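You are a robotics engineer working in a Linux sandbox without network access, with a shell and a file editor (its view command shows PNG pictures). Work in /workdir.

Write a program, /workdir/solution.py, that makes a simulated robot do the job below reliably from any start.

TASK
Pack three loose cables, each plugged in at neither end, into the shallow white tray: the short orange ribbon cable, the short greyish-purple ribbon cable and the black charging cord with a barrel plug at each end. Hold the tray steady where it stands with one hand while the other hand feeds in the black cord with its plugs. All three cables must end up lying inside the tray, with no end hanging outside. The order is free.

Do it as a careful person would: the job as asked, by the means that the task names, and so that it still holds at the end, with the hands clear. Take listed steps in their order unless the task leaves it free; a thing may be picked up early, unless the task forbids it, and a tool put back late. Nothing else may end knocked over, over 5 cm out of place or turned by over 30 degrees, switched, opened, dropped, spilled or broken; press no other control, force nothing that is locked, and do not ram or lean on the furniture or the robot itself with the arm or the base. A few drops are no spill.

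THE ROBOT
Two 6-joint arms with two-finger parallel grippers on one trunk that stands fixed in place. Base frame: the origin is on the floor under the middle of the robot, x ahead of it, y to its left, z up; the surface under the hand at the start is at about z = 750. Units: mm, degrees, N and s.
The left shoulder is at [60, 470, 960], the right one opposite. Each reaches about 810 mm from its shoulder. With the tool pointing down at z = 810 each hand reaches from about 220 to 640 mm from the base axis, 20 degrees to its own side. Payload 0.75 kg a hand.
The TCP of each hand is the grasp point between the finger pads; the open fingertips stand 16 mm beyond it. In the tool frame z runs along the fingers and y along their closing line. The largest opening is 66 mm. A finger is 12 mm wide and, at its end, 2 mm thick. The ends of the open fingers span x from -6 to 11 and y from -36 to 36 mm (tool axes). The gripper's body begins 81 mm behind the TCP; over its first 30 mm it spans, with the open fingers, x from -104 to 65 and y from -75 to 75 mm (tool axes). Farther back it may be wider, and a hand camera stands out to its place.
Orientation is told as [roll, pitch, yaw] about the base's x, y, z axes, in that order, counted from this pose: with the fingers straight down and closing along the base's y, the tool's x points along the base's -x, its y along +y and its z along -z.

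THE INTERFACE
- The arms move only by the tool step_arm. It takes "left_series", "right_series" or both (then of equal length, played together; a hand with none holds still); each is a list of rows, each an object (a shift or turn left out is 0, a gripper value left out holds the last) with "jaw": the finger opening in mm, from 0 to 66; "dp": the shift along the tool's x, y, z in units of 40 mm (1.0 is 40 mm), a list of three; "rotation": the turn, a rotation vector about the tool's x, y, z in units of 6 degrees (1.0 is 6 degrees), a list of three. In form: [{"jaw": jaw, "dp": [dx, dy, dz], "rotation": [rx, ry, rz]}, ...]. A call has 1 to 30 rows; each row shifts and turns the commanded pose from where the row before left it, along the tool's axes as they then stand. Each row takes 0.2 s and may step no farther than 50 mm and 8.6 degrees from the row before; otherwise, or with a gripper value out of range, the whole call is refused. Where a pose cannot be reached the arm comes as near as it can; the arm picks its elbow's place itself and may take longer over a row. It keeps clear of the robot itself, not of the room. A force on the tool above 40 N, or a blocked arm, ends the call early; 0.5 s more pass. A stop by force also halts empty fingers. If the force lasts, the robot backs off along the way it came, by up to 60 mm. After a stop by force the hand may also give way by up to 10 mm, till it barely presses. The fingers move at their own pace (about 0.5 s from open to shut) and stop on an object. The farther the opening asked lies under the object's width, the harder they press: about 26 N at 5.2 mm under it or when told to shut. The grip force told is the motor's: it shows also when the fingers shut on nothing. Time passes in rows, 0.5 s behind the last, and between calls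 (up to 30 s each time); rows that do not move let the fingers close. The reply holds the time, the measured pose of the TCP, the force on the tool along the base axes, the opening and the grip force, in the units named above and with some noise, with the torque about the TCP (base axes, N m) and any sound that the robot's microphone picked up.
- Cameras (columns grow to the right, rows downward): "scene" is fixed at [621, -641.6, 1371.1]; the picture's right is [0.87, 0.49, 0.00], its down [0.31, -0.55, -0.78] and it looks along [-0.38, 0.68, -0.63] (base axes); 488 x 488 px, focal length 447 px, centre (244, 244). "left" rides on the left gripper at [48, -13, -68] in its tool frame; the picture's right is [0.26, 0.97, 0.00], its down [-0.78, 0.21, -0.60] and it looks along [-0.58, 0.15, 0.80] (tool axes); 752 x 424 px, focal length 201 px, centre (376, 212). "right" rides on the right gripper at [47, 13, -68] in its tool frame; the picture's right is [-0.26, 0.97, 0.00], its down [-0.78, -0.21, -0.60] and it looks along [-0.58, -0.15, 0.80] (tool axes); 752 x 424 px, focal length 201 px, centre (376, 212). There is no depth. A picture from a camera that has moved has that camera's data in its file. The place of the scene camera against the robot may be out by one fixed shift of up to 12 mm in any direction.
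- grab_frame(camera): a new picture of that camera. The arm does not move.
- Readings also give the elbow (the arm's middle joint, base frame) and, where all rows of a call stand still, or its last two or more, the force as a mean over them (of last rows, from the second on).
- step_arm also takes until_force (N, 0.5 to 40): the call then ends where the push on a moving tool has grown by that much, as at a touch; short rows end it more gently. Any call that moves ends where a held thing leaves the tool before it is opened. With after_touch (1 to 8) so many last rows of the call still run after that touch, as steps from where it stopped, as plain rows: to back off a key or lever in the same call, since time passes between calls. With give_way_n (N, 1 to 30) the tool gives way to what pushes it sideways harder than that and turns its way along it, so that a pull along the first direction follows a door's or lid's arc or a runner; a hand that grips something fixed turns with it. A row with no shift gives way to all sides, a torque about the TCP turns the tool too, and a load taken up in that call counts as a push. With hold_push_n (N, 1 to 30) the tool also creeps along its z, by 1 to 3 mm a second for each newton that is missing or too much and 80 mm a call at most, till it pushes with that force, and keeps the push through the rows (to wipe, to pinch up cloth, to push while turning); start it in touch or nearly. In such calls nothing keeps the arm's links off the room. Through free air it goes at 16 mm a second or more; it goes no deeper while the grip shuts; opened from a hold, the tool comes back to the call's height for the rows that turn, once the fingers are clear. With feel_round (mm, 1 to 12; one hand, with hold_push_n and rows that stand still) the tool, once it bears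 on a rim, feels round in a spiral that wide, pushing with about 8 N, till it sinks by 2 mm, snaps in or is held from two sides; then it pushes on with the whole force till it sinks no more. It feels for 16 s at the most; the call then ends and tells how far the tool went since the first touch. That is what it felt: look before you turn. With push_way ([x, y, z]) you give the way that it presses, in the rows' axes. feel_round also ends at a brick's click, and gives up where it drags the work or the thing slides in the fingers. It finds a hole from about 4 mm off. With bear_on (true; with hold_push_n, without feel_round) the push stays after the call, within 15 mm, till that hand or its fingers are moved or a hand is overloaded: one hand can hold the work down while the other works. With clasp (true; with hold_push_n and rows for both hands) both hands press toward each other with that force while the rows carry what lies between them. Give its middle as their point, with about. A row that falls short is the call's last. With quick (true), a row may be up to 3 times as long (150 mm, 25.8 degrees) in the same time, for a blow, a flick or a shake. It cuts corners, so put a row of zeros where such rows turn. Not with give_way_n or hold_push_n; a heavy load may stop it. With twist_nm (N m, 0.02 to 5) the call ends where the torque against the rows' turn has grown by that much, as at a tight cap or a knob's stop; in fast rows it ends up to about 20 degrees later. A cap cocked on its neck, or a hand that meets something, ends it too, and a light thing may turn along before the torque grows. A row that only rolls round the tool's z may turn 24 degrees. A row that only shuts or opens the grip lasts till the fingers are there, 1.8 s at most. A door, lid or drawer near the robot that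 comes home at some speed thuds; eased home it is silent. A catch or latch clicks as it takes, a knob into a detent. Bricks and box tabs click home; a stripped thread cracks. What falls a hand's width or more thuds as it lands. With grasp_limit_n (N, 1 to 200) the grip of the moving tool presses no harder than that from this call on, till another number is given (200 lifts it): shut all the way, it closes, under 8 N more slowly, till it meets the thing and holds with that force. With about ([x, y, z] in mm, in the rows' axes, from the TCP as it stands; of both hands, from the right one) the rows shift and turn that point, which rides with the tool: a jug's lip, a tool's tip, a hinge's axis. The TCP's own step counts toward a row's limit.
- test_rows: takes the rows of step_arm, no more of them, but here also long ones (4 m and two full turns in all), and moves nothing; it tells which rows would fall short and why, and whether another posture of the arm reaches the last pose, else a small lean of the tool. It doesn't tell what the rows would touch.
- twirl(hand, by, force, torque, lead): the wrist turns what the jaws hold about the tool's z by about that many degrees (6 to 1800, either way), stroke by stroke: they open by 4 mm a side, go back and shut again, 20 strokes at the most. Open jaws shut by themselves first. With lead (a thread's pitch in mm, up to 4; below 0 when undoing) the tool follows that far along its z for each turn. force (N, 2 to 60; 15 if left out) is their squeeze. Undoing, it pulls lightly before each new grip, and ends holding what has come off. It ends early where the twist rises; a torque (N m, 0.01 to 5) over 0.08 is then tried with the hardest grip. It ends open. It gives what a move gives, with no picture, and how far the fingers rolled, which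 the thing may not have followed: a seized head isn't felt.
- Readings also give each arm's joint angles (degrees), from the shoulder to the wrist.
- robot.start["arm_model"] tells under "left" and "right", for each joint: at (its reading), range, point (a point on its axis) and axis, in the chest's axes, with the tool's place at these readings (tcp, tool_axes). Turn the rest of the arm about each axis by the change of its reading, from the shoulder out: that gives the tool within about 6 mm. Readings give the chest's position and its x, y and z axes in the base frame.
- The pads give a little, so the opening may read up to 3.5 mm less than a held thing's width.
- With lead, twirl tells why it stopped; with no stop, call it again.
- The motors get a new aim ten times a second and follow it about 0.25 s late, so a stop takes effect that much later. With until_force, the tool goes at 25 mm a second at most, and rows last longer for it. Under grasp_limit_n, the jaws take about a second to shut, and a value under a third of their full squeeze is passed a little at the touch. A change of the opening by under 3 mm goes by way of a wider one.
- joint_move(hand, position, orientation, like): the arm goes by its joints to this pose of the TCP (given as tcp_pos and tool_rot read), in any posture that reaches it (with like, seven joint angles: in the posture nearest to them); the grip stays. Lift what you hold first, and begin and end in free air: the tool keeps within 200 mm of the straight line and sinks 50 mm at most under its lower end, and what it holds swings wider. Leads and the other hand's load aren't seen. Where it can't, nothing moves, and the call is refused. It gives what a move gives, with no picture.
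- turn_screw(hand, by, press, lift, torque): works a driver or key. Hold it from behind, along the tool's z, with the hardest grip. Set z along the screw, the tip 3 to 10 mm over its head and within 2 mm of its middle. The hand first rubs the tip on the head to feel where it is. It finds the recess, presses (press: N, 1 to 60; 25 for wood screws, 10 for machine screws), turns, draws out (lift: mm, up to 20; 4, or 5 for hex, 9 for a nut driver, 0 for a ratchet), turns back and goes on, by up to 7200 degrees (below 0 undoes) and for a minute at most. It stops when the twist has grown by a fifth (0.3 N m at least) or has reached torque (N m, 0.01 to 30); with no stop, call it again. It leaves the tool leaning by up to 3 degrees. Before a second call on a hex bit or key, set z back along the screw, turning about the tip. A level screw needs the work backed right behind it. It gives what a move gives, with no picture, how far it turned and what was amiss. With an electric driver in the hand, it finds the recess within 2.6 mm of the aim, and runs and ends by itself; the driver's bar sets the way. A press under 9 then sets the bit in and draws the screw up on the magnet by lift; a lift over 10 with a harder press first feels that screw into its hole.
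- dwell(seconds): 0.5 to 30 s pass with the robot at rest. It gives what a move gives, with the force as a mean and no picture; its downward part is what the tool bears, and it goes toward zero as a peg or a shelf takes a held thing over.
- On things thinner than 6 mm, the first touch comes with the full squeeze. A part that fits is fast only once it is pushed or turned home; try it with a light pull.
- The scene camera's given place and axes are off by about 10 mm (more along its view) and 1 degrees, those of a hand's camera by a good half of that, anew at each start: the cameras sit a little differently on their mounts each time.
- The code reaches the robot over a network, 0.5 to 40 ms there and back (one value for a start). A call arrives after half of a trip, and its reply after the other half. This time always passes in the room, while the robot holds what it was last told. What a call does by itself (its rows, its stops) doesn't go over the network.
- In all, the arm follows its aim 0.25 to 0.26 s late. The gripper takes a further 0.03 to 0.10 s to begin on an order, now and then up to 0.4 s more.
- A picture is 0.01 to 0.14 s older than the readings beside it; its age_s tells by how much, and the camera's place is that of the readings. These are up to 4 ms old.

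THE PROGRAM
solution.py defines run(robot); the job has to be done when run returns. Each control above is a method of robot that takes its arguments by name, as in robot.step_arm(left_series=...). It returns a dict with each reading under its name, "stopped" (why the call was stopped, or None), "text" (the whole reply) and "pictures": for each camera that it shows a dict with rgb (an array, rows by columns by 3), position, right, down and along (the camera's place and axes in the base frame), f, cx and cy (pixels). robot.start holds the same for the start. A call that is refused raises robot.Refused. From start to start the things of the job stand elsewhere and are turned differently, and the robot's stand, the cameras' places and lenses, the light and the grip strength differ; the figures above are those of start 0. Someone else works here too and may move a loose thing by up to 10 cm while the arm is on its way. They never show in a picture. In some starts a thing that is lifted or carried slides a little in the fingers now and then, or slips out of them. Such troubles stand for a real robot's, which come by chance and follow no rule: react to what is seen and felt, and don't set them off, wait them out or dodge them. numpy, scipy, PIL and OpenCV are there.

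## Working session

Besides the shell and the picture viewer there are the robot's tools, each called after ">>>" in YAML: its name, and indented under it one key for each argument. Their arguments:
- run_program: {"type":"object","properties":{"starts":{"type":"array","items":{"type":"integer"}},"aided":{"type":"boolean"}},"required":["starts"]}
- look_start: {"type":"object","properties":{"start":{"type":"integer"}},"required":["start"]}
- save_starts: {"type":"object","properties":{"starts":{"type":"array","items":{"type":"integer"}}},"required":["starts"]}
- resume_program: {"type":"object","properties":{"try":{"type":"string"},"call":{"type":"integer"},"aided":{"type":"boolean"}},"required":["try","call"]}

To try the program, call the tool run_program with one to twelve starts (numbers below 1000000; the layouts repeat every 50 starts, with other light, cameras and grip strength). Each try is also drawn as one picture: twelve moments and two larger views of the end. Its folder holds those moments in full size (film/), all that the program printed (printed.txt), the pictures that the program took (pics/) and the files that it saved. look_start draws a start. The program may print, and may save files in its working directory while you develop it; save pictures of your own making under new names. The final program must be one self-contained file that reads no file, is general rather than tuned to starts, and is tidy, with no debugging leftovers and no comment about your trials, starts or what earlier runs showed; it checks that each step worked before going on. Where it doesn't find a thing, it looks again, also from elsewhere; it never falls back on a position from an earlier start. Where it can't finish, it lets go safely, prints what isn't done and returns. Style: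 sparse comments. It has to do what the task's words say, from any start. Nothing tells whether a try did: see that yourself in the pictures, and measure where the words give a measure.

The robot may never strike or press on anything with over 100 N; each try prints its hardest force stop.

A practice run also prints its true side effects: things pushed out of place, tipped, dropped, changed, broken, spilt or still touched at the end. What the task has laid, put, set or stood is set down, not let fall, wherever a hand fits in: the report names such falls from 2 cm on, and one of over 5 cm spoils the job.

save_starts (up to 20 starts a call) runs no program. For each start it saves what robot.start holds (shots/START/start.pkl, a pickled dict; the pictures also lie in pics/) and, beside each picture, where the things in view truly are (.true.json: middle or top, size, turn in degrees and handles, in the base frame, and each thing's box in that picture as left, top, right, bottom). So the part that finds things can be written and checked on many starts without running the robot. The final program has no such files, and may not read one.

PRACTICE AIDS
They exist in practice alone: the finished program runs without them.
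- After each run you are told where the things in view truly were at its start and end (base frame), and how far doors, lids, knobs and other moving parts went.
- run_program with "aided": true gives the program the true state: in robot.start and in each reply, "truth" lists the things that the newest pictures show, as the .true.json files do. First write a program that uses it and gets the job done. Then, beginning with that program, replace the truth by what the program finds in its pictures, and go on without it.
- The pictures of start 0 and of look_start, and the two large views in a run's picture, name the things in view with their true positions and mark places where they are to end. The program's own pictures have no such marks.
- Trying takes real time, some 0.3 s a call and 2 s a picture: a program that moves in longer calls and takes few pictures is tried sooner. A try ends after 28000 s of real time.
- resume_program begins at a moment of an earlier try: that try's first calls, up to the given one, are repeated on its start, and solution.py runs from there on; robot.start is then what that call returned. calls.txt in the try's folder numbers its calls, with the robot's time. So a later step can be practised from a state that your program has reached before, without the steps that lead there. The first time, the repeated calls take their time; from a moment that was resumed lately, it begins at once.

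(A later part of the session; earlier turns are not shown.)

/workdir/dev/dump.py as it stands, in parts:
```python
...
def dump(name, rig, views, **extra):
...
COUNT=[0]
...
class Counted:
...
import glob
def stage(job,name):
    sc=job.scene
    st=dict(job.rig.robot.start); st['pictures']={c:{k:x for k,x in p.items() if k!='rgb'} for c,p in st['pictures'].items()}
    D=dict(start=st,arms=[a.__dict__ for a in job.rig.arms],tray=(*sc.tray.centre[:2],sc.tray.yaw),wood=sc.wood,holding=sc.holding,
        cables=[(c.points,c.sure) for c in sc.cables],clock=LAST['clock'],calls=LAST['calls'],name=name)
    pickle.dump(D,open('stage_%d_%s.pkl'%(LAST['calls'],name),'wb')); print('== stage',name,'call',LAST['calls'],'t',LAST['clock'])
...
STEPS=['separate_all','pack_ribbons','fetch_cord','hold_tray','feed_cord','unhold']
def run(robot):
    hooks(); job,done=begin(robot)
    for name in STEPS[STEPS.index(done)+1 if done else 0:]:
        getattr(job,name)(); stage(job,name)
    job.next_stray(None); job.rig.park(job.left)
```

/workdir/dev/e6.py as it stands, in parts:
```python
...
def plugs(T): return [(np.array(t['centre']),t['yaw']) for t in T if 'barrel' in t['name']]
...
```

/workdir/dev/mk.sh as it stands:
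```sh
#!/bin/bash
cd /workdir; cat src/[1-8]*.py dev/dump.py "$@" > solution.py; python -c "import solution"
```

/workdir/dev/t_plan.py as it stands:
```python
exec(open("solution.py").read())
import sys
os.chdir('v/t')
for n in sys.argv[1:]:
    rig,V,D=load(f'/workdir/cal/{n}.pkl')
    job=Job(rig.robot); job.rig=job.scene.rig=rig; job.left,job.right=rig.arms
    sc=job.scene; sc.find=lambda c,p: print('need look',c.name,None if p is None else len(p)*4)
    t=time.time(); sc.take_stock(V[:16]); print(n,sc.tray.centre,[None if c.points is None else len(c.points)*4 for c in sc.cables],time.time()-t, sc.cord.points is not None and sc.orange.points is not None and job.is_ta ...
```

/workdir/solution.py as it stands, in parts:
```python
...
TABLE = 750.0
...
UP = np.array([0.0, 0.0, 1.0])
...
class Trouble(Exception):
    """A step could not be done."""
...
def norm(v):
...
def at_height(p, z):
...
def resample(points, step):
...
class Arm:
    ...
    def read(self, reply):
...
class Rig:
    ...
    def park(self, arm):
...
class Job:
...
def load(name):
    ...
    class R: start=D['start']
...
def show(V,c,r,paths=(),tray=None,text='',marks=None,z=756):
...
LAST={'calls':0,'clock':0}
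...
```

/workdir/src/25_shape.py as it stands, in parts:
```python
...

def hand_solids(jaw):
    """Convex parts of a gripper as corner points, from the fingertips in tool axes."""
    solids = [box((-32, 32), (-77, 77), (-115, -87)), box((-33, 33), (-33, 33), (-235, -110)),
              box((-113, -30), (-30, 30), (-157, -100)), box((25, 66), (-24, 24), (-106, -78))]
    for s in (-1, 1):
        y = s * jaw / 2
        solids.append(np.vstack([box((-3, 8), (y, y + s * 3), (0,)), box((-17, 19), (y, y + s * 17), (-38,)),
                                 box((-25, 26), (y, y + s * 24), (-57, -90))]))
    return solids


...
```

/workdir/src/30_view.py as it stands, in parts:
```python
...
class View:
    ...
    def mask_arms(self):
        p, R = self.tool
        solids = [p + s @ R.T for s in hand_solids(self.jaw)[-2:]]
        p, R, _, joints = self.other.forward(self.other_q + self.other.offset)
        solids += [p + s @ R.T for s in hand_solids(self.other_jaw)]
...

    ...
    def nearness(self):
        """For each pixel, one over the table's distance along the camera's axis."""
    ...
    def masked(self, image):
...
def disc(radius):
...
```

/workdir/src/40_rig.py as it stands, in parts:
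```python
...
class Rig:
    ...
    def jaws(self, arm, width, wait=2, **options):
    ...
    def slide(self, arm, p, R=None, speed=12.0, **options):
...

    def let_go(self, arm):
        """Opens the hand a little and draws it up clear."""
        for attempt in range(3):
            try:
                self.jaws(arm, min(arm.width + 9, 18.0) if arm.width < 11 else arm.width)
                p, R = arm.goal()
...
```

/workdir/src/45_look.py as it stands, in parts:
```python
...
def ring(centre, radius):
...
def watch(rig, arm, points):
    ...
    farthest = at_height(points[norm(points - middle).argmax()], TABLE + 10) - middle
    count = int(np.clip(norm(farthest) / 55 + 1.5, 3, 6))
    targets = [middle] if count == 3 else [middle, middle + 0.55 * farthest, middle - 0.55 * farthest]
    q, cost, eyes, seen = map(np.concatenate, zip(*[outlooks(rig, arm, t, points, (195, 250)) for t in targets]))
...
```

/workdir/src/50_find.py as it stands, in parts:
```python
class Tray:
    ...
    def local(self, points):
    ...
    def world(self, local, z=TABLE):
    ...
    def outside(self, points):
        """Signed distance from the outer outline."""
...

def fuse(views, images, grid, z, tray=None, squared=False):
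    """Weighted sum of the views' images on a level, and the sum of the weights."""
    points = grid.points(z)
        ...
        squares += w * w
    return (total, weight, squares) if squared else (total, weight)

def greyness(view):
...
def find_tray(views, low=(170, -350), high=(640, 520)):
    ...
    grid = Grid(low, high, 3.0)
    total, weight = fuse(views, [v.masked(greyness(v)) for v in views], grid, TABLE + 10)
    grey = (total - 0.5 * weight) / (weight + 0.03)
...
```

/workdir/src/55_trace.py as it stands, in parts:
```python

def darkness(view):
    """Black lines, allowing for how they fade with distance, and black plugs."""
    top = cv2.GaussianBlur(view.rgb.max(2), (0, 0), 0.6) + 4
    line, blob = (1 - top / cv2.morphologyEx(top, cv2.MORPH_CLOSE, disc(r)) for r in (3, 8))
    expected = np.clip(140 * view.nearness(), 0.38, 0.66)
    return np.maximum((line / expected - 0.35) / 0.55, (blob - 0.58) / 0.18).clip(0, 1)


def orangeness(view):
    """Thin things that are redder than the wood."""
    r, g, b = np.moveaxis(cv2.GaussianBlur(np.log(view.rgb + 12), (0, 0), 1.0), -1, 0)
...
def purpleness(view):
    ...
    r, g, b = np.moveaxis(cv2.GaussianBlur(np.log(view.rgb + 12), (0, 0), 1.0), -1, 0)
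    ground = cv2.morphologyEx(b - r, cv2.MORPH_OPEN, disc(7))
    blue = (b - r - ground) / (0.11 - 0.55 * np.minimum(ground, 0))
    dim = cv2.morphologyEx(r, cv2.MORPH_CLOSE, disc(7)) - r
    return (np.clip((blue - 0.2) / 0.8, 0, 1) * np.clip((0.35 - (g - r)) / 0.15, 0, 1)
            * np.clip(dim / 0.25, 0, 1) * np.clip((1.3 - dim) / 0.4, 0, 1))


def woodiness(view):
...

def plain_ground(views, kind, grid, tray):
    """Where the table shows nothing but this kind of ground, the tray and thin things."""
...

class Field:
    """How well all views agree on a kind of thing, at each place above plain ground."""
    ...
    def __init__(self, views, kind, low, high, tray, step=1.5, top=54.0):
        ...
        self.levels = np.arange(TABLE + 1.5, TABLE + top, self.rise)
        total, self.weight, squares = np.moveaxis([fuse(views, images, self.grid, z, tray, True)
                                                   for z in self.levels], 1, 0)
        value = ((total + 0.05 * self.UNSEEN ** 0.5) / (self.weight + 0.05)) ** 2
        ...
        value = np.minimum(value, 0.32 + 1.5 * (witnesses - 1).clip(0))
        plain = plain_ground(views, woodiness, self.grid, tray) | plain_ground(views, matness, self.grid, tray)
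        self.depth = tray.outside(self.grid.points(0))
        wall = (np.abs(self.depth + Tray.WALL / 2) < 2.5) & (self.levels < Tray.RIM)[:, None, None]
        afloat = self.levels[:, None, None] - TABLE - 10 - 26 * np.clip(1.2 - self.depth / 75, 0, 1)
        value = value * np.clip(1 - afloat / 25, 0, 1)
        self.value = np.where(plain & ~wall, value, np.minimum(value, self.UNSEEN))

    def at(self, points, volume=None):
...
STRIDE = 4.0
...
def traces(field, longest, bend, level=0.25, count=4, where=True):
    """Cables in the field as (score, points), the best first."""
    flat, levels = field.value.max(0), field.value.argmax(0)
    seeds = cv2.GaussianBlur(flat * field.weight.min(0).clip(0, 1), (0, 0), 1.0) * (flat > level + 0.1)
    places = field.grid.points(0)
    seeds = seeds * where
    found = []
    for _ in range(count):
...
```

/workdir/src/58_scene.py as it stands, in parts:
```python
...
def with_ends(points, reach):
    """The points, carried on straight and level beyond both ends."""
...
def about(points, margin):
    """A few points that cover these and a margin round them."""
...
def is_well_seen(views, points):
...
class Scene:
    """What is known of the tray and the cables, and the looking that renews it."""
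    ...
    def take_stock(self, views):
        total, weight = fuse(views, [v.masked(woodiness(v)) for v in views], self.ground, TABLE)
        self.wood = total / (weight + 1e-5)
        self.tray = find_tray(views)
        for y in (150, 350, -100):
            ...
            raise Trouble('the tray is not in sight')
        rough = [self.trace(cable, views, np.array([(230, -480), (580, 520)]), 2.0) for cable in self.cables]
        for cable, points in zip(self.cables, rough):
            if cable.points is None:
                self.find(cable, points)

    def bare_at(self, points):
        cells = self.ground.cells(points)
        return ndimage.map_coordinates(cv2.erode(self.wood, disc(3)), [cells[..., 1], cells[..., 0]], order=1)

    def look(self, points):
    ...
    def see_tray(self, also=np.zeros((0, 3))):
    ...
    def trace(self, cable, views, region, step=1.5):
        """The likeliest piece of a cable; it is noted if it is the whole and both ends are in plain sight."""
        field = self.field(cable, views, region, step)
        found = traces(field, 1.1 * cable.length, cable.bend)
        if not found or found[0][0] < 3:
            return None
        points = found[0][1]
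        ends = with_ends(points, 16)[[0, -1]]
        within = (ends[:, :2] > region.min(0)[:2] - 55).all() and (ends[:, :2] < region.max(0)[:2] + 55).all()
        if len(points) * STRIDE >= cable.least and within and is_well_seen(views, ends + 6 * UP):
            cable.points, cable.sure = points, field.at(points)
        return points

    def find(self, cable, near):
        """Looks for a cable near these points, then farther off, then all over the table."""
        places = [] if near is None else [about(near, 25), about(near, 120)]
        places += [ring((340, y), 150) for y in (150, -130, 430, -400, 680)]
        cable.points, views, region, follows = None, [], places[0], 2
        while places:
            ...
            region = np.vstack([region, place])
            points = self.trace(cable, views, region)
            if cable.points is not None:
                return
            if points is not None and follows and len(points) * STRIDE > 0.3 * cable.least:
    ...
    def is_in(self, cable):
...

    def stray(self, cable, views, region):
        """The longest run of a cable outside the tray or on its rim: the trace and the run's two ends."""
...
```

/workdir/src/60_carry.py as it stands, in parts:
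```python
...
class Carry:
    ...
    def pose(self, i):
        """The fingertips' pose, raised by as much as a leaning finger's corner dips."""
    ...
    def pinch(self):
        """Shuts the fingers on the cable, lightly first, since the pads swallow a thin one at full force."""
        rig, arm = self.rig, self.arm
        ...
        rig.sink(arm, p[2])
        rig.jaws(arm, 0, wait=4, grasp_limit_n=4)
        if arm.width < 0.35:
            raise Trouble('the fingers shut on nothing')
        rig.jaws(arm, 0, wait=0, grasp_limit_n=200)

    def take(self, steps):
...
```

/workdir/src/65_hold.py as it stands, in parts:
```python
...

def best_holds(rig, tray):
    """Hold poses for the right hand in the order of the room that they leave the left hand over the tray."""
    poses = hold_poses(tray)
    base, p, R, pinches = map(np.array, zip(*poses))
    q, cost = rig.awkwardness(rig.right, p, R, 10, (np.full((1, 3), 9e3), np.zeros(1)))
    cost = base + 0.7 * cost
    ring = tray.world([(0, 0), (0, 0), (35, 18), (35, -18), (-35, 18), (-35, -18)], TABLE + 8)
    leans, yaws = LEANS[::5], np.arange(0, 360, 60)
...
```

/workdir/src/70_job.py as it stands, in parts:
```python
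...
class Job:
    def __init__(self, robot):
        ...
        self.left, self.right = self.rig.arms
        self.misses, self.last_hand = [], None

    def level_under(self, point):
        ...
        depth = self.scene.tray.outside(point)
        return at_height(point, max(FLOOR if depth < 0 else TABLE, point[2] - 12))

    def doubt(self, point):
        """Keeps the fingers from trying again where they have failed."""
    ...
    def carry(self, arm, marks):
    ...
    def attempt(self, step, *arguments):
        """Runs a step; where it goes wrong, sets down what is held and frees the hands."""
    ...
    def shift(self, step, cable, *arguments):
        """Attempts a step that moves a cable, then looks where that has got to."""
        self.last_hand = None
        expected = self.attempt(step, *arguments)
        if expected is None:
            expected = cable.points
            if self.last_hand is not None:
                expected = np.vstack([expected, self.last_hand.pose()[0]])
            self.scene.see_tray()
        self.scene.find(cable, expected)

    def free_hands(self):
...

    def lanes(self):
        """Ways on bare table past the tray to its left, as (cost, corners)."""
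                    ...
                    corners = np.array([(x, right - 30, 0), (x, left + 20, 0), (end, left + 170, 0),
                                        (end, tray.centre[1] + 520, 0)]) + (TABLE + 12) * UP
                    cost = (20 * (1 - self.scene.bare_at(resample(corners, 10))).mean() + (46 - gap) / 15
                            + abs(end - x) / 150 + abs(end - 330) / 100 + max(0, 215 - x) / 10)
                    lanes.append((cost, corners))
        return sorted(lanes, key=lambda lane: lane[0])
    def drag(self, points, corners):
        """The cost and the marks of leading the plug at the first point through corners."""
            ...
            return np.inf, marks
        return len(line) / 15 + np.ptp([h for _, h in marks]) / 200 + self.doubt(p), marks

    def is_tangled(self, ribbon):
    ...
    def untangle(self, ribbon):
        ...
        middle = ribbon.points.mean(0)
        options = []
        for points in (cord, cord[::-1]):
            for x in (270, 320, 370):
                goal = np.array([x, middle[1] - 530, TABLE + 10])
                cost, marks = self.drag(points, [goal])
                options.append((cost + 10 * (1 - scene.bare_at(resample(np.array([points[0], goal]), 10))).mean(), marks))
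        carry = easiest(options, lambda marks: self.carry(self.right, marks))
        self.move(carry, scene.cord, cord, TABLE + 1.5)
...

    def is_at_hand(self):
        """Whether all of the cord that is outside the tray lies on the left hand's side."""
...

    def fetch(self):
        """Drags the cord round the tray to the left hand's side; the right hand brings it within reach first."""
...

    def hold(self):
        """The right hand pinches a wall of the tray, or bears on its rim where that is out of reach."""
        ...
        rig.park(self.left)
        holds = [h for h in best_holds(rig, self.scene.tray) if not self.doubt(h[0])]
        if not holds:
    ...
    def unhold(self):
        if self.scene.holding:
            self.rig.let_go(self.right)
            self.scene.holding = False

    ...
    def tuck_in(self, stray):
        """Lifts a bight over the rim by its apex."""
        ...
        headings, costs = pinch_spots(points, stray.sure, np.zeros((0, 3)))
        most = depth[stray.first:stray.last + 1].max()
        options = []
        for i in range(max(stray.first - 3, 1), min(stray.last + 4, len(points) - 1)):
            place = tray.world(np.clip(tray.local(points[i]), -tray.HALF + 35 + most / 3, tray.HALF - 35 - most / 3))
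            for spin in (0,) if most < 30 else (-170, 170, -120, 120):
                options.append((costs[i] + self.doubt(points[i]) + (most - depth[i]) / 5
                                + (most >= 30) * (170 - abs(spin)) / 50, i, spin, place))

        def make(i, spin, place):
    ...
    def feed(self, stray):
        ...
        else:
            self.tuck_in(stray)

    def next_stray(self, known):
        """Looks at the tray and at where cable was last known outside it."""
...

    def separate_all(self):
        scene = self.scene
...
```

View /workdir/v/s.png

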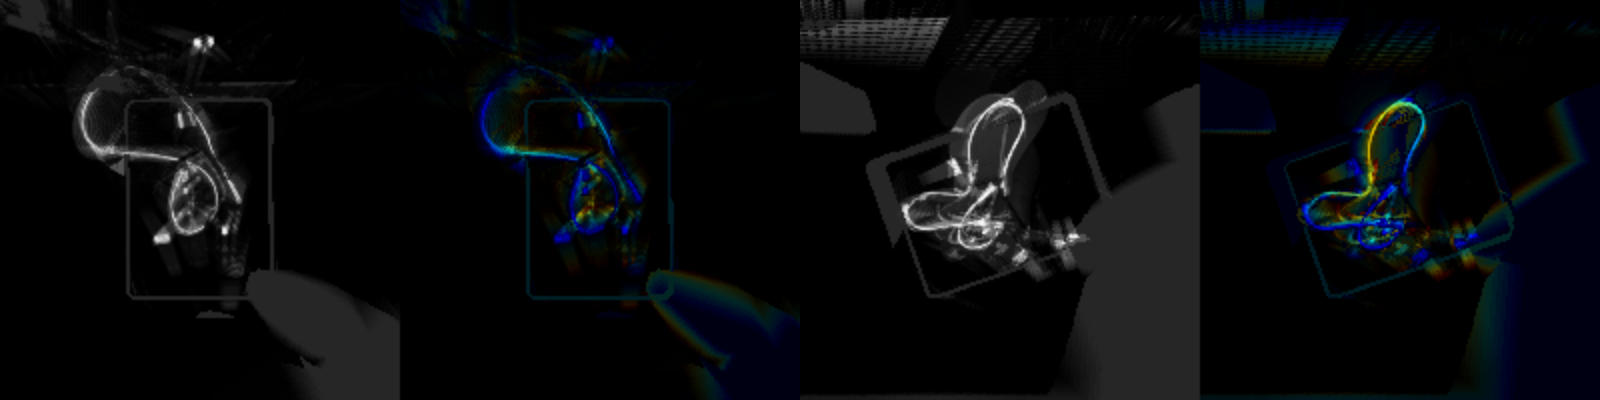

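```bash
cd /workdir; python - <<'E'
s=open('src/55_trace.py').read()
i=s.index('def darkness'); j=s.index('def orangeness')
s=s[:i]+'''def darkness(view):
    """Black lines, allowing for how they fade with distance, and black plugs."""
    top = cv2.GaussianBlur(view.rgb.max(2), (0, 0), 0.6)
    close, wide = (cv2.morphologyEx(top, cv2.MORPH_CLOSE, disc(r)) for r in (4, 8))
    around = np.minimum(close, cv2.medianBlur(top.astype(np.uint8), 13) + 4.0)
    line = (around - top) / np.maximum(around - 22, 45) / np.clip(165 * view.nearness(), 0.45, 0.78)
    return np.maximum((line - 0.35) / 0.55, (0.42 - (top + 4) / (wide + 4)) / 0.18).clip(0, 1)


'''+s[j:]
i=s.index('def plain_ground'); j=s.index('class Field')
s=s[:i]+'''def grounds(views, grid, tray):
    """Where the table shows wood, with the tray on it, and where it shows a mat."""
    masks = []
    for kind in (woodiness, matness):
        total, weight = fuse(views, [v.masked(kind(v)) for v in views], grid, TABLE, tray)[:2]
        masks.append(total > 0.6 * weight + 1e-6)
    return masks[0] | (tray.outside(grid.points(0)) < 5), masks[1]


def plain(mask, grid):
    """A ground without its edges, the thin things on it filled in."""
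    return cv2.erode(cv2.dilate(mask.astype(np.uint8), disc(int(15 / grid.step))), disc(int(21 / grid.step))) > 0


'''+s[j:]
s=s.replace("fuse(views, images, self.grid, z, tray, True)\n                                                   for z in self.levels], 1, 0)","fuse(views, images, self.grid, z, tray) for z in self.levels], 1, 0)")
s=s.replace('''        plain = plain_ground(views, woodiness, self.grid, tray) | plain_ground(views, matness, self.grid, tray)
''','''        wood, mat = grounds(views, self.grid, tray)
        heights = self.levels[:, None, None]
        over_plain = np.where(heights < TABLE + 7, plain(wood, self.grid) | plain(mat, self.grid),
                              plain(wood | mat, self.grid))
''')
s=s.replace("(self.levels < Tray.RIM)[:, None, None]","(heights < Tray.RIM)").replace("afloat = self.levels[:, None, None] - TABLE","afloat = heights - TABLE").replace("np.where(plain & ~wall","np.where(over_plain & ~wall")
s=s.replace('''    flat, levels = field.value.max(0), field.value.argmax(0)
''','''    flat, levels = (field.value * where).max(0), (field.value * where).argmax(0)
''').replace("    seeds = seeds * where\n","")
open('src/55_trace.py','w').write(s)
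s=open('src/50_find.py').read()
s=s.replace(', squared=False','').replace("return (total, weight, squares) if squared else (total, weight)","return total, weight, squares").replace('and the sum of the weights."""','the sum of the weights and that of their squares."""')
s=s.replace("total, weight = fuse(views, [v.masked(greyness(v)) for v in views], grid, TABLE + 10)","total, weight, _ = fuse(views, [v.masked(greyness(v)) for v in views], grid, TABLE + 10)")
open('src/50_find.py','w').write(s)
s=open('src/30_view.py').read()
s=s.replace("solids = [p + s @ R.T for s in hand_solids(self.jaw)[-2:]]","solids = [p + s @ R.T for s in hand_solids(self.jaw, 30)[-2:]]")
open('src/30_view.py','w').write(s)
s=open('src/25_shape.py').read()
s=s.replace("def hand_solids(jaw):","def hand_solids(jaw, bulge=24):").replace("(y, y + s * 24), (-57, -90)","(y, y + s * bulge), (-57, -90)")
open('src/25_shape.py','w').write(s)

s=open('src/58_scene.py').read()
s=s.replace('''        total, weight = fuse(views, [v.masked(woodiness(v)) for v in views], self.ground, TABLE)
        self.wood = total / (weight + 1e-5)
''','')
s=s.replace('''        rough = [self.trace''','''        wood = plain(grounds(views, self.ground, self.tray)[0], self.ground)
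        self.wood = self.ground.step * (ndimage.distance_transform_edt(wood) - ndimage.distance_transform_edt(~wood)) + 6
        rough = [self.trace''')
s=s.replace('''    def bare_at(self, points):
        cells = self.ground.cells(points)
        return ndimage.map_coordinates(cv2.erode(self.wood, disc(3)), [cells[..., 1], cells[..., 0]], order=1)
''','''    def room_at(self, points):
        """How far points lie within the bare part of the table."""
        cells = self.ground.cells(points)
        return ndimage.map_coordinates(self.wood, [cells[..., 1], cells[..., 0]], order=1)
''')
s=s.replace('''    def find(self, cable, near):
        """Looks for a cable near these points, then farther off, then all over the table."""
        places = [] if near is None else [about(near, 25), about(near, 120)]
''','''    def find(self, cable, *guesses):
        """Looks for a cable near each of these sets of points, then farther off, then all over the table."""
        places = [about(near, margin) for margin in (25, 120) for near in guesses if near is not None]
''')
i=s.index('    def stray(self')
s=s[:i]+'''    def stray(self, cable, views, region, ceiling):
        """The longest run of a cable that is outside the tray, on its rim or above the ceiling."""
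        field, tray = self.field(cable, views, region), self.tray
        best = (0.9, None)
        where = (field.depth > -3) | (field.levels > ceiling)[:, None, None]
        for _, points in traces(field, 1.1 * cable.length, cable.bend, count=5, where=where):
            depth, sure = tray.outside(points), field.at(points)
            loose = len(points) * STRIDE > 44 and np.median(self.room_at(points)) > 5
            if depth.min() > 2 and not loose:
                continue
            excess = np.maximum(depth + 3, points[:, 2] - ceiling)
            runs, count = ndimage.label(ndimage.binary_closing(np.pad(excess > 0, 2), [1, 1, 1])[2:-2])
            for run in (np.flatnonzero(runs == k + 1) for k in range(count)):
                score = ((sure[run] - 0.33).clip(0) * np.where(depth[run] > -3, 1, 0.35)).sum()
                if score > best[0]:
                    best = (score, Stray(cable, points, sure, excess, run[0], run[-1]))
        return best[1]


Stray = namedtuple('Stray', 'cable points sure excess first last')
'''
open('src/58_scene.py','w').write(s)

s=open('src/60_carry.py').read()
s=s.replace('''        rig.jaws(arm, 0, wait=4, grasp_limit_n=4)
        if arm.width < 0.35:
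            raise Trouble('the fingers shut on nothing')
        rig.jaws(arm, 0, wait=0, grasp_limit_n=200)
''','''        rig.jaws(arm, 0, wait=1, grasp_limit_n=200)
        if arm.width < 0.7 or arm.width > 8:
            rig.slide(arm, arm.goal()[0] + 7 * UP, speed=7, free=False)
        if arm.width < 0.7:
            rig.jaws(arm, 0, wait=1, grasp_limit_n=4)
            empty = arm.width < 0.35
            rig.jaws(arm, 0, wait=0, grasp_limit_n=200)
            if empty:
                raise Trouble('the fingers shut on nothing')
''').replace('''"""Shuts the fingers on the cable, lightly first, since the pads swallow a thin one at full force."""''','''"""Shuts the fingers on the cable; the pads swallow a thin one, so it shows only in a light grip."""''')
open('src/60_carry.py','w').write(s)

s=open('src/40_rig.py').read()
s=s.replace('''    def let_go(self, arm):
        """Opens the hand a little and draws it up clear."""
''','''    def let_go(self, arm, opening=9.0):
        """Opens the hand a little and draws it up clear."""
''').replace("self.jaws(arm, min(arm.width + 9, 18.0) if arm.width < 11 else arm.width)","if opening and arm.width < 11:\n                    self.jaws(arm, arm.width + opening, wait=1)")
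open('src/40_rig.py','w').write(s)

s=open('src/70_job.py').read()
s=s.replace("point[2] - 12))","point[2] - 8))")
s=s.replace('''        self.last_hand = None
        expected = self.attempt(step, *arguments)
        if expected is None:
            expected = cable.points
            if self.last_hand is not None:
                expected = np.vstack([expected, self.last_hand.pose()[0]])
            self.scene.see_tray()
        self.scene.find(cable, expected)
''','''        self.last_hand = None
        expected = self.attempt(step, *arguments)
        if expected is None:
            if self.last_hand is not None:
                expected = np.vstack([cable.points, self.last_hand.pose()[0]])
            self.scene.see_tray()
        self.scene.find(cable, expected, cable.points)
''')
s=s.replace('''                                        (end, tray.centre[1] + 520, 0)]) + (TABLE + 12) * UP
                    cost = (20 * (1 - self.scene.bare_at(resample(corners, 10))).mean() + (46 - gap) / 15
                            + abs(end - x) / 150 + abs(end - 330) / 100 + max(0, 215 - x) / 10)
''','''                                        (end, tray.centre[1] + 505, 0)]) + (TABLE + 12) * UP
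                    cost = (self.hazard(resample(corners, 10)) + (46 - gap) / 15 + abs(end - x) / 150
                            + abs(end - 310) / 100 + max(0, 215 - x) / 10)
''')
s=s.replace('''    def lanes(self):''','''    def hazard(self, line):
        """The cost of leading the fingers along a line near or beyond the edge of the bare table."""
        return 5 * (max(0, 1 - self.scene.room_at(line).min(initial=99) / 30)) ** 2

    def lanes(self):''')
s=s.replace("return len(line) / 15 + np.ptp([h for _, h in marks]) / 200 + self.doubt(p), marks","return len(line) / 15 + self.hazard(line[6:]) + np.ptp([h for _, h in marks]) / 200 + self.doubt(p), marks")
s=s.replace('''        options = []
        for points in (cord, cord[::-1]):
            for x in (270, 320, 370):
                goal = np.array([x, middle[1] - 530, TABLE + 10])
                cost, marks = self.drag(points, [goal])
                options.append((cost + 10 * (1 - scene.bare_at(resample(np.array([points[0], goal]), 10))).mean(), marks))
''','''        options = [self.drag(points, [np.array([x, middle[1] - 530, TABLE + 10])])
                   for points in (cord, cord[::-1]) for x in (270, 320, 370)]
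''')
s=s.replace('''            self.rig.let_go(self.right)
            self.scene.holding = False''','''            self.rig.let_go(self.right, 14 * (self.right.width > 0.8))
            self.scene.holding = False''')
s=s.replace('''        most = depth[stray.first:stray.last + 1].max()
        options = []
        for i in range(max(stray.first - 3, 1), min(stray.last + 4, len(points) - 1)):
            place = tray.world(np.clip(tray.local(points[i]), -tray.HALF + 35 + most / 3, tray.HALF - 35 - most / 3))
            for spin in (0,) if most < 30 else (-170, 170, -120, 120):
                options.append((costs[i] + self.doubt(points[i]) + (most - depth[i]) / 5
                                + (most >= 30) * (170 - abs(spin)) / 50, i, spin, place))
''','''        costs += (stray.excess[stray.first:stray.last + 1].max() - stray.excess) / 5
        costs += 4 * (self.scene.room_at(points) < 6) * (depth > 0)
        most = max(0, depth[stray.first:stray.last + 1].max())
        inset = np.maximum(tray.HALF - 30 - most / 2, 0)
        options = []
        for i in range(max(stray.first - 3, 1), min(stray.last + 4, len(points) - 1)):
            place = tray.world(np.clip(tray.local(points[i]), -inset, inset))
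            for spin in (0,) if most < 30 else (-170, 170, -120, 120):
                options.append((costs[i] + self.doubt(points[i]) + (most >= 30) * (170 - abs(spin)) / 50,
                                i, spin, place))
''')
i=s.index('    def next_stray')
s=s[:i]+'''    def next_stray(self, known=None):
        """Looks at the tray, and at these points of a cable outside it, for what is still to be brought in."""
        scene = self.scene
        near = [] if known is None else known[norm(known - scene.tray.centre) < 330]
        also = about(near, 15) if len(near) else np.zeros((0, 3))
        views = scene.see_tray(also)
        region = np.vstack([ring(scene.tray.centre, 130), also])
        ceiling = Tray.RIM + (6 if self.flattened < 3 else 99)
        for _ in range(3):
            stray = next(filter(None, (scene.stray(cable, views, region, ceiling) for cable in scene.cables)), None)
            if stray is None:
                return None
            ends = with_ends(stray.points, 28)[[0, -1]]
            unsure = [end for end in ends if scene.tray.outside(end) > 25 and not is_well_seen(views, end[None])
                      or ((end < region.min(0) - 50) | (end > region.max(0) + 50))[:2].any()]
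            if not unsure:
                break
            views += scene.look(ring(unsure[0], 70))
            region = np.vstack([region, ring(unsure[0], 120)])
        self.flattened += scene.tray.outside(stray.points[stray.first:stray.last + 1]).max() < -3
        return stray

'''+s[s.index('    def separate_all'):]
s=s.replace("self.misses, self.last_hand = [], None","self.misses, self.last_hand, self.flattened = [], None, 0")
open('src/70_job.py','w').write(s)
s=open('src/45_look.py').read()
s=s.replace("count = int(np.clip(norm(farthest) / 55 + 1.5, 3, 6))","count = int(np.clip(norm(farthest) / 75 + 2.9, 3, 6))").replace("[middle] if count == 3","[middle] if count < 5")
open('src/45_look.py','w').write(s)
E
dev/mk.sh; cat > dev/t_st.py <<'E'
exec(open("solution.py").read())
import sys,glob
os.makedirs('v/t',exist_ok=True)
files=sum([sorted(glob.glob(os.path.abspath(g))) for g in sys.argv[1].split(',')],[])
for f in glob.glob('v/t/*'): os.remove(f)
os.chdir('v/t')
for f in files:
    rig,V,D=load(f); sc=Scene(rig); sc.tray=Tray(*D['tray'])
    n=f.split('start')[-1].split('/')[0].split('_')[0]
    if LAST.get('n')!=n:
        V0=load(f'/workdir/cal/{n}.pkl')[1][-16:]; wood=plain(grounds(V0,sc.ground,sc.tray)[0],sc.ground)
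        LAST['n']=n; LAST['w']=4*(ndimage.distance_transform_edt(wood) - ndimage.distance_transform_edt(~wood)) + 6
    sc.wood=LAST['w']
    S=[sc.stray(c,V,D['region'],Tray.RIM+6) for c in sc.cables]
    txt=' '.join('-' if s is None else '%d..%d/%d e%.0f'%(s.first,s.last,len(s.points),s.excess[s.first:s.last+1].max()) for s in S)
    print(f[-24:],txt); show(V,D['c'],D['r'],[s and s.points for s in S],sc.tray,txt)
E
python dev/t_st.py 'runs/014_start0/v0[5-9].pkl,runs/014_start0/v10.pkl,runs/014_start28/v0[45678].pkl'; python dev/sheet.py 'v/t/m*.png' v/s.png 4 1.0
```

```text
/runs/014_start0/v05.pkl 0..65/109 e208 - 0..24/25 e79
/runs/014_start0/v06.pkl 48..91/112 e50 - -
/runs/014_start0/v07.pkl 19..64/82 e54 - -
/runs/014_start0/v08.pkl 46..79/108 e16 - -
/runs/014_start0/v09.pkl 39..49/106 e5 - -
/runs/014_start0/v10.pkl - - -
runs/014_start28/v04.pkl 0..62/106 e222 - -
runs/014_start28/v05.pkl 75..115/119 e36 - -
runs/014_start28/v06.pkl - - -
runs/014_start28/v07.pkl - - -
runs/014_start28/v08.pkl - - -
```

View /workdir/v/s.png

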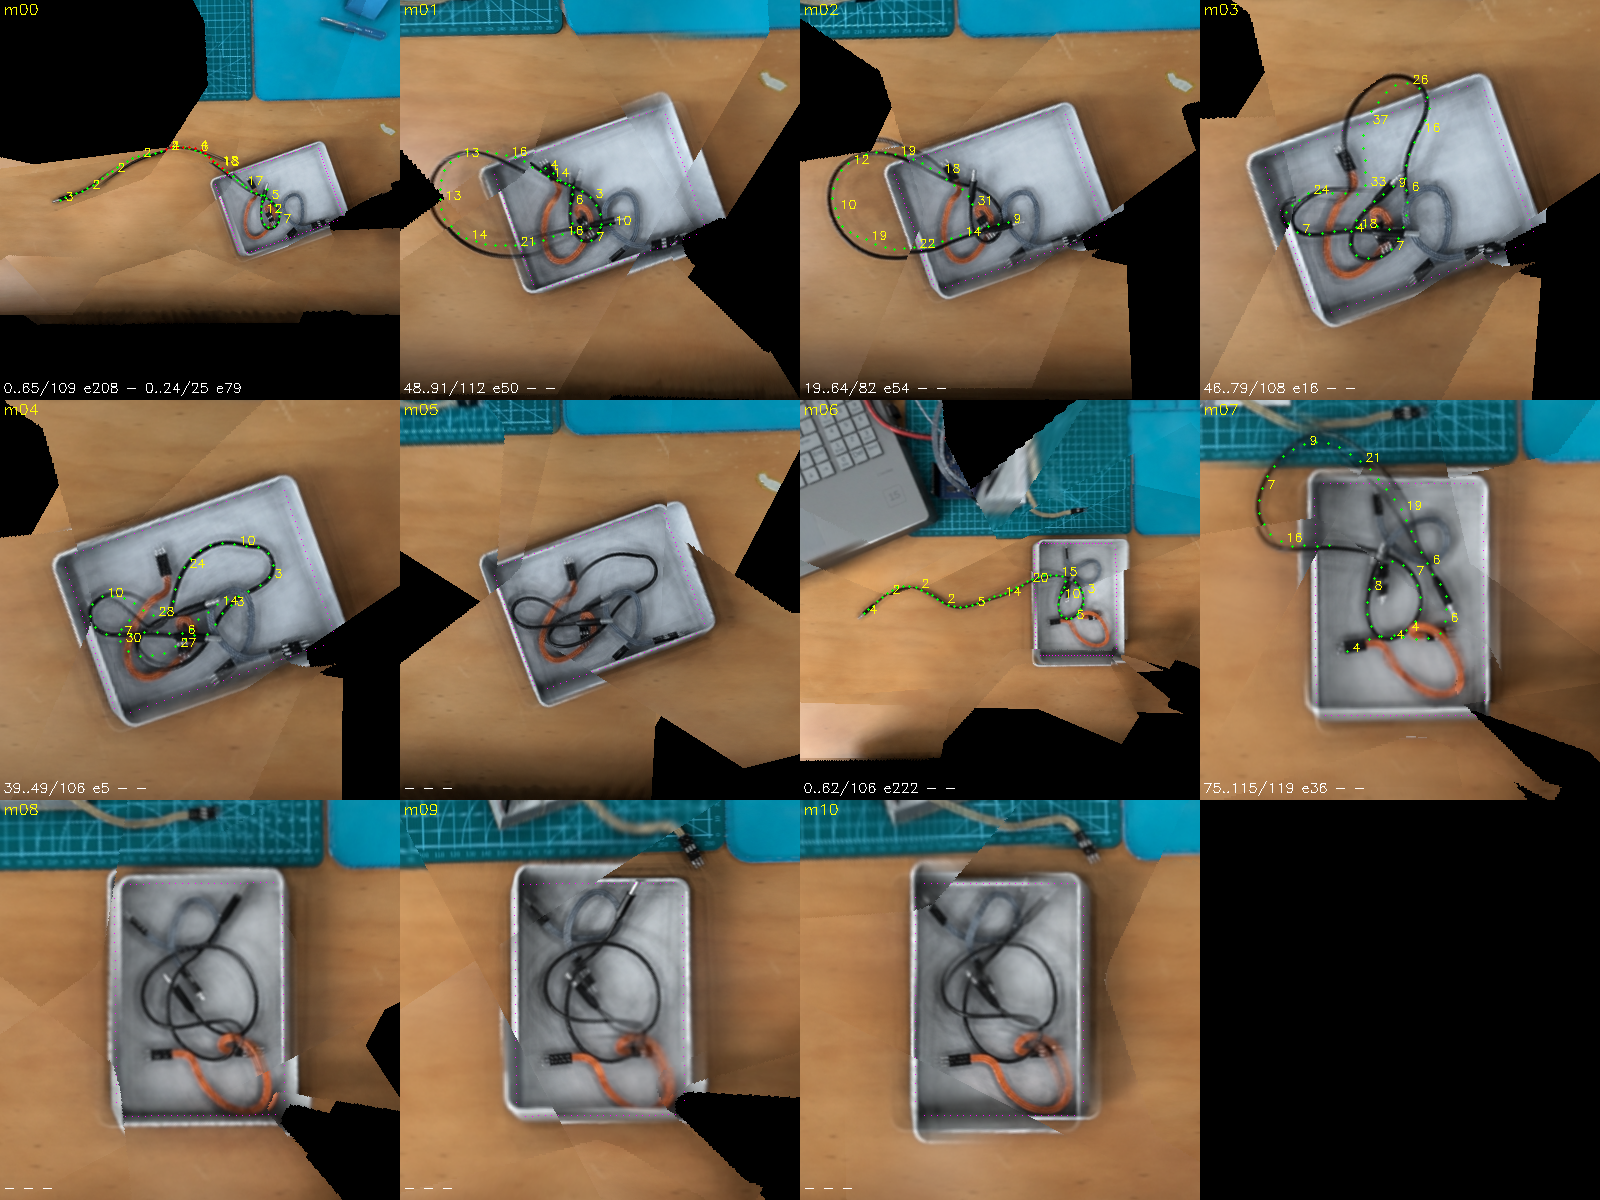

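```bash
cd /workdir; python - <<'E'
s=open('src/55_trace.py').read()
s=s.replace('''    ground = cv2.morphologyEx(b - r, cv2.MORPH_OPEN, disc(7))
    blue = (b - r - ground) / (0.11 - 0.55 * np.minimum(ground, 0))
    dim = cv2.morphologyEx(r, cv2.MORPH_CLOSE, disc(7)) - r
    return (np.clip((blue - 0.2) / 0.8, 0, 1) * np.clip((0.35 - (g - r)) / 0.15, 0, 1)
            * np.clip(dim / 0.25, 0, 1) * np.clip((1.3 - dim) / 0.4, 0, 1))
''','''    ground = cv2.morphologyEx(b - r, cv2.MORPH_OPEN, disc(7))
    warmth = (-ground).clip(0, 0.8)
    blue = (b - r - ground) / (0.11 + 0.55 * warmth)
    dim_red, dim_blue = (cv2.morphologyEx(c, cv2.MORPH_CLOSE, disc(7)) - c for c in (r, b))
    return (np.clip((blue - 0.2) / 0.8, 0, 1) * np.clip((0.35 - (g - r)) / 0.15, 0, 1)
            * np.clip(dim_red / 0.25, 0, 1) * np.clip((0.8 - 0.7 * warmth - dim_blue) / 0.15, 0, 1))
''')
open('src/55_trace.py','w').write(s)

s=open('src/58_scene.py').read()
s=s.replace("[cells[..., 1], cells[..., 0]], order=1)\n\n    def look","[cells[..., 1], cells[..., 0]], order=1, cval=-99)\n\n    def look")
s=s.replace('''        found = traces(field, 1.1 * cable.length, cable.bend)
        if not found or found[0][0] < 3:
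            return None
        points = found[0][1]
''','''        found = [p for score, p in traces(field, 1.1 * cable.length, cable.bend)
                 if score > 3 and self.room_at(p).max() > -70]
        if not found:
            return None, False
        points = found[0]
''')
s=s.replace('''        if len(points) * STRIDE >= cable.least and within and is_well_seen(views, ends + 6 * UP):
            cable.points, cable.sure = points, field.at(points)
        return points
''','''        whole = len(points) * STRIDE >= cable.least and within and is_well_seen(views, ends + 6 * UP)
        if whole or (self.tray.outside(points).max() < -2 and len(points) * STRIDE > 0.35 * cable.least):
            cable.points, cable.sure, whole = points, field.at(points), True
        return points, whole
''')
s=s.replace('''"""The likeliest piece of a cable; it is noted if it is the whole and both ends are in plain sight."""''','''"""The likeliest piece of a cable, and whether it was noted: as lying in the tray, or as seen from end to end."""''')
s=s.replace('''        for cable, points in zip(self.cables, rough):
            if cable.points is None:
''','''        for cable, (points, whole) in zip(self.cables, rough):
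            if not whole:
''')
s=s.replace("cable.points, views, region, follows = None, [], places[0], 2","views, region, follows = [], places[0], 2")
s=s.replace('''            points = self.trace(cable, views, region)
            if cable.points is not None:
''','''            points, whole = self.trace(cable, views, region)
            if whole:
''')
s=s.replace("np.array([(230, -480), (580, 520)])","np.array([(230, -480, 0), (580, 520, 0)])")
open('src/58_scene.py','w').write(s)

s=open('src/65_hold.py').read()
s=s.replace('''def best_holds(rig, tray):
    """Hold poses for the right hand in the order of the room that they leave the left hand over the tray."""
''','''def best_holds(rig, tray, cable, doubt):
    """Hold poses for the right hand, in the order of the room that they leave the left hand and a loose cable."""
''')
s=s.replace('''    cost = base + 0.7 * cost
''','''    wrists = p[:, None] - R[:, None, :, 2] * np.array([0, 50, 100])[:, None]
    near = cKDTree(cable[:, :2]).query(wrists[..., :2])[0].min(1)
    cost = base + 0.7 * cost + 6 * np.maximum(0, 1 - near / 80) + [doubt(point) for point in p]
''')
open('src/65_hold.py','w').write(s)

s=open('src/70_job.py').read()
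s=s.replace("    def hold(self):","    def hold(self, stray):")
s=s.replace("holds = [h for h in best_holds(rig, self.scene.tray) if not self.doubt(h[0])]","holds = best_holds(rig, self.scene.tray, stray.points[stray.first:stray.last + 1], self.doubt)")
s=s.replace("        return stray\n\n    def separate_all","        return stray\n\n    def separate_all")
s=s.replace('''        views = scene.see_tray(also)
''','''        self.views = views = scene.see_tray(also)
''')
s=s.replace("self.misses, self.last_hand, self.flattened = [], None, 0","self.misses, self.last_hand, self.flattened, self.views = [], None, 0, []")
s=s.replace('''            self.tuck_in(stray)
''','''            self.tuck_in(stray)
        return True
''')
i=s.index('    def separate_all')
s=s[:i]+'''    def pack_ribbon(self, ribbon):
        scene = self.scene
        for _ in range(8):
            if scene.is_in(ribbon):
                return
            if self.is_tangled(ribbon):
                self.shift(self.untangle, scene.cord, ribbon)
                scene.find(ribbon, ribbon.points)
            else:
                self.shift(self.stow, ribbon, ribbon)
        if not scene.is_in(ribbon):
            raise Trouble('%s is not in the tray' % ribbon.name)

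    def fetch_cord(self):
        """Brings the cord to the left hand's side; gives what is to be fed in."""
        cord = self.scene.cord
        for _ in range(8):
            depth = self.scene.tray.outside(cord.points)
            if depth.min() < -3:
                return self.next_stray(cord.points)
            if cord.points[:, 1].min() > self.scene.tray.centre[1]:
                return Stray(cord, cord.points, cord.sure, depth, 0, len(depth) - 1)
            self.shift(self.fetch, cord)
        raise Trouble('the black cord could not be brought to the tray')

    def hold_tray(self, stray):
        for _ in range(5):
            self.attempt(self.hold, stray)
            if self.scene.holding:
                return
            self.scene.see_tray()
        raise Trouble('the tray could not be held')

    def feed_cord(self, stray):
        """Brings in one stray after the other, till none is left or the left hand gets no further."""
        failures = 0
        for _ in range(12):
            failures = 0 if self.attempt(self.feed, stray) else failures + 1
            run = stray.points[stray.first:stray.last + 1]
            stray = self.next_stray(run if failures or len(run) > 70 else None)
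            if stray is None or failures > 2:
                return

    def missing(self):
        """The cables that the last look does not show in the tray."""
        scene = self.scene
        region = ring(scene.tray.centre, 60)
        return [c for c in scene.cables if not (scene.trace(c, self.views, region)[1] and scene.is_in(c))]

    def work(self):
        """Does the job; gives the names of the cables that are not in the tray at the end."""
        scene, stray = self.scene, None
        scene.take_stock(survey(self.rig))
        for _ in range(4):
            if stray is None:
                for ribbon in (scene.purple, scene.orange):
                    self.attempt(self.pack_ribbon, ribbon)
                stray = self.attempt(self.fetch_cord)
            if stray is not None:
                self.hold_tray(stray)
                self.attempt(self.feed_cord, stray)
                self.unhold()
            stray = self.next_stray()
            undone = [stray.cable] if stray else self.missing()
            if not undone:
                break
            for cable in [] if stray else undone:
                self.attempt(scene.find, cable, cable.points)
        return [cable.name for cable in undone]
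'''
i=s.index('    def is_at_hand'); j=s.index('    def fetch(self)')
s=s[:i]+s[j:]
open('src/70_job.py','w').write(s)
open('src/90_run.py','w').write('''

def run(robot):
    job = Job(robot)
    try:
        undone = job.work()
        print('Not wholly in the tray: ' + ', '.join(undone) if undone else 'All three cables lie in the tray.')
    except (Trouble, robot.Refused) as trouble:
        print('The cables are not all packed:', trouble)
    finally:
        for step in (job.free_hands, job.unhold, lambda: job.rig.park(job.right), lambda: job.rig.park(job.left)):
            with suppress(Trouble, robot.Refused):
                step()
''')

s=open('dev/dump.py').read()
s=s[:s.index('def stage(job,name)')]
s+='''def stage(job,name,stray=None):
    sc=job.scene
    st=dict(job.rig.robot.start); st['pictures']={c:{k:x for k,x in p.items() if k!='rgb'} for c,p in st['pictures'].items()}
    D=dict(start=st,arms=[a.__dict__ for a in job.rig.arms],tray=(*sc.tray.centre[:2],sc.tray.yaw),wood=sc.wood,holding=sc.holding,
        cables=[(c.points,c.sure) for c in sc.cables],clock=LAST['clock'],calls=LAST['calls'],name=name,
        stray=stray and (sc.cables.index(stray.cable),)+tuple(stray[1:]))
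    pickle.dump(D,open('stage_%d_%s.pkl'%(LAST['calls'],name),'wb'))
def restore(job,D):
    sc=job.scene
    for a,d in zip(job.rig.arms,D['arms']): a.__dict__.update(d)
    sc.tray,sc.wood,sc.holding=Tray(*D['tray']),D['wood'],D['holding']
    for c,(p,s) in zip(sc.cables,D['cables']): c.points,c.sure=p,s
    return D['stray'] and Stray(sc.cables[D['stray'][0]],*D['stray'][1:])
def hooks():
    _field=Scene.field
    def field(self,cable,views,region,step=1.5):
        LAST['V'],LAST['region']=views,region
        return _field(self,cable,views,region,step)
    Scene.field=field
    def pic(sc,P,text,close=False):
        R=LAST['region']; c=(R.min(0)+R.max(0))/2; r=(R.max(0)-R.min(0))[:2].max()/2+30
        if close and (P is None or norm(P-sc.tray.centre).max()<125): c,r=sc.tray.centre,125
        if len(LAST['V'])<16: dump('v%02d.pkl'%COUNT[0],sc.rig,LAST['V'],c=at_height(c,750),r=r,region=R,tray=(*sc.tray.centre[:2],sc.tray.yaw))
        show(LAST['V'],c,r,[P],sc.tray,'%d '%LAST['calls']+text)
    _trace=Scene.trace
    def trace(self,cable,views,region,step=1.5):
        P,w=_trace(self,cable,views,region,step)
        if not w: log('m%02d'%COUNT[0],'NOT WHOLE',cable.name[4:10],None if P is None else len(P)*4)
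        if (step<2 and views is not LAST['job'].views) or not w: pic(self,P,'%s %s %s'%(cable.name[4:10],None if P is None else len(P)*4,w))
        return P,w
    Scene.trace=trace
    _next=Job.next_stray
    def nxt(self,*a):
        s=_next(self,*a)
        t='no stray' if s is None else '%s %d..%d/%d e%.0f'%(s.cable.name[4:10],s.first,s.last,len(s.points),s.excess[s.first:s.last+1].max())
        log('m%02d'%COUNT[0],t,'tray',self.scene.tray.centre[:2],'%.0f'%self.scene.tray.yaw); pic(self.scene,None if s is None else s.points,t,True); return s
    Job.next_stray=nxt
    _grasp=Job.grasp
    def grasp(self,carry,cable,*a):
        if carry is not None: log(LAST['step'],cable.name[4:10],carry.arm.hand[0],'cost %.1f'%carry.cost,carry.points[0],carry.points[-1][:2],'yaw %.0f %+.0f'%(carry.yaws[0],carry.yaws[-1]-carry.yaws[0]),carry.leans[0],carry.leans[-1])
        return _grasp(self,carry,cable,*a)
    Job.grasp=grasp
    def wrapped(name):
        f=getattr(Job,name)
        def g(self,*a):
            LAST['step']=name
            if name in ('feed','hold','fetch','stow','untangle'): stage(self,name,a[0] if name in ('feed','hold') else None)
            r=f(self,*a)
            if name=='hold': log('hold',self.right.pose()[0],'w',self.right.width,'lean %.0f'%np.degrees(np.arccos(-self.right.pose()[1][2,2])))
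            return r
        setattr(Job,name,g)
    for name in ('feed','hold','fetch','stow','untangle','wind_in','tuck_in'): wrapped(name)
_print=print
def log(*a):
    with open('log.txt','a') as f: _print(LAST['calls'],'%.0fs'%LAST['clock'],*a,file=f)
def print(*a,**k):
    if not k and os.path.exists('moves.txt'): log(*a)
    _print(*a,**k)
_survey=survey; _run=run; _Job=Job
def run(robot):
    global survey, Job
    hooks(); robot=Counted(robot); n=int(os.getcwd().split('start')[-1].split('_')[0]); clock=robot.start.get('clock',0)
    if clock>1:
        for f in sorted(glob.glob('/workdir/runs/*_start%d/stage_*.pkl'%n)+glob.glob('/workdir/runs/*_start%d_*/stage_*.pkl'%n))[::-1]:
            D=pickle.load(open(f,'rb'))
            if abs(D['clock']-clock)<0.35: break
        else: raise RuntimeError('no stage at %s'%clock)
        now=robot.start; robot.start=D['start']; job=Job(robot); stray=restore(job,D); LAST['calls']=D['calls']
        for a in job.rig.arms: a.read(now)
        survey=lambda rig: None; job.scene.take_stock=lambda V: None; LAST['job']=job
        if D['name']=='feed':
            job.feed_cord(stray); job.unhold(); job.next_stray(); print([c.name for c in job.missing()]); job.rig.park(job.left); return
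    else:
        job=Job(robot); LAST['job']=job; f=f'/workdir/cal/{n}.pkl'
        def survey(rig):
            if not os.path.exists(f):
                V=_survey(rig); dump(f,rig,V); return V
            r2,V,D=load(f)
            for a,(o,m) in zip(rig.arms,D['cal']): a.offset,a.mount=o,m
            return V[-16:]
    Job=lambda robot: job
    _run(robot)
'''
open('dev/dump.py','w').write(s)
E
cat > dev/mk.sh <<'E'
#!/bin/bash
cd /workdir; cat src/*.py dev/dump.py "$@" > solution.py; python -c "import solution"
E
dev/mk.sh; python dev/t_v.py 'runs/013_start28/v0[12].pkl,runs/014_start0/v0[59].pkl,runs/014_start28/v08.pkl,cal/19.pkl'; python dev/t_plan.py 5 7 19
```

```text
runs/013_start28/v01.pkl  60:0.45/16:0.61 | 48:0.75/12:0.56 | 128:0.86/152:0.74 | 12.8
runs/013_start28/v02.pkl  52:0.50/20:0.55 |  | 144:0.72/120:0.74 | 3.4
/runs/014_start0/v05.pkl  424:0.62/440:0.55 | 132:0.71/8:0.29 | 132:0.64/104:0.70 | 13.8
/runs/014_start0/v09.pkl  420:0.65/404:0.63 | 120:0.51/104:0.53 | 104:0.58/116:0.54 | 4.9
runs/014_start28/v08.pkl  424:0.57/384:0.53 | 140:0.69/124:0.66 | 100:0.42/28:0.62 | 5.0
/workdir/cal/19.pkl  432:0.70/160:0.54 | 148:0.71/156:0.54 | 136:0.81/12:0.39 | 12.4
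need look the orange ribbon 88
5 [332.3 153.1 750. ] [428, None, 132] 15.616977214813232 False
7 [274.9 162.9 750. ] [432, 148, 132] 18.363807678222656 True
19 [389.6 254.3 750. ] [432, 148, 136] 24.20590329170227 True
```

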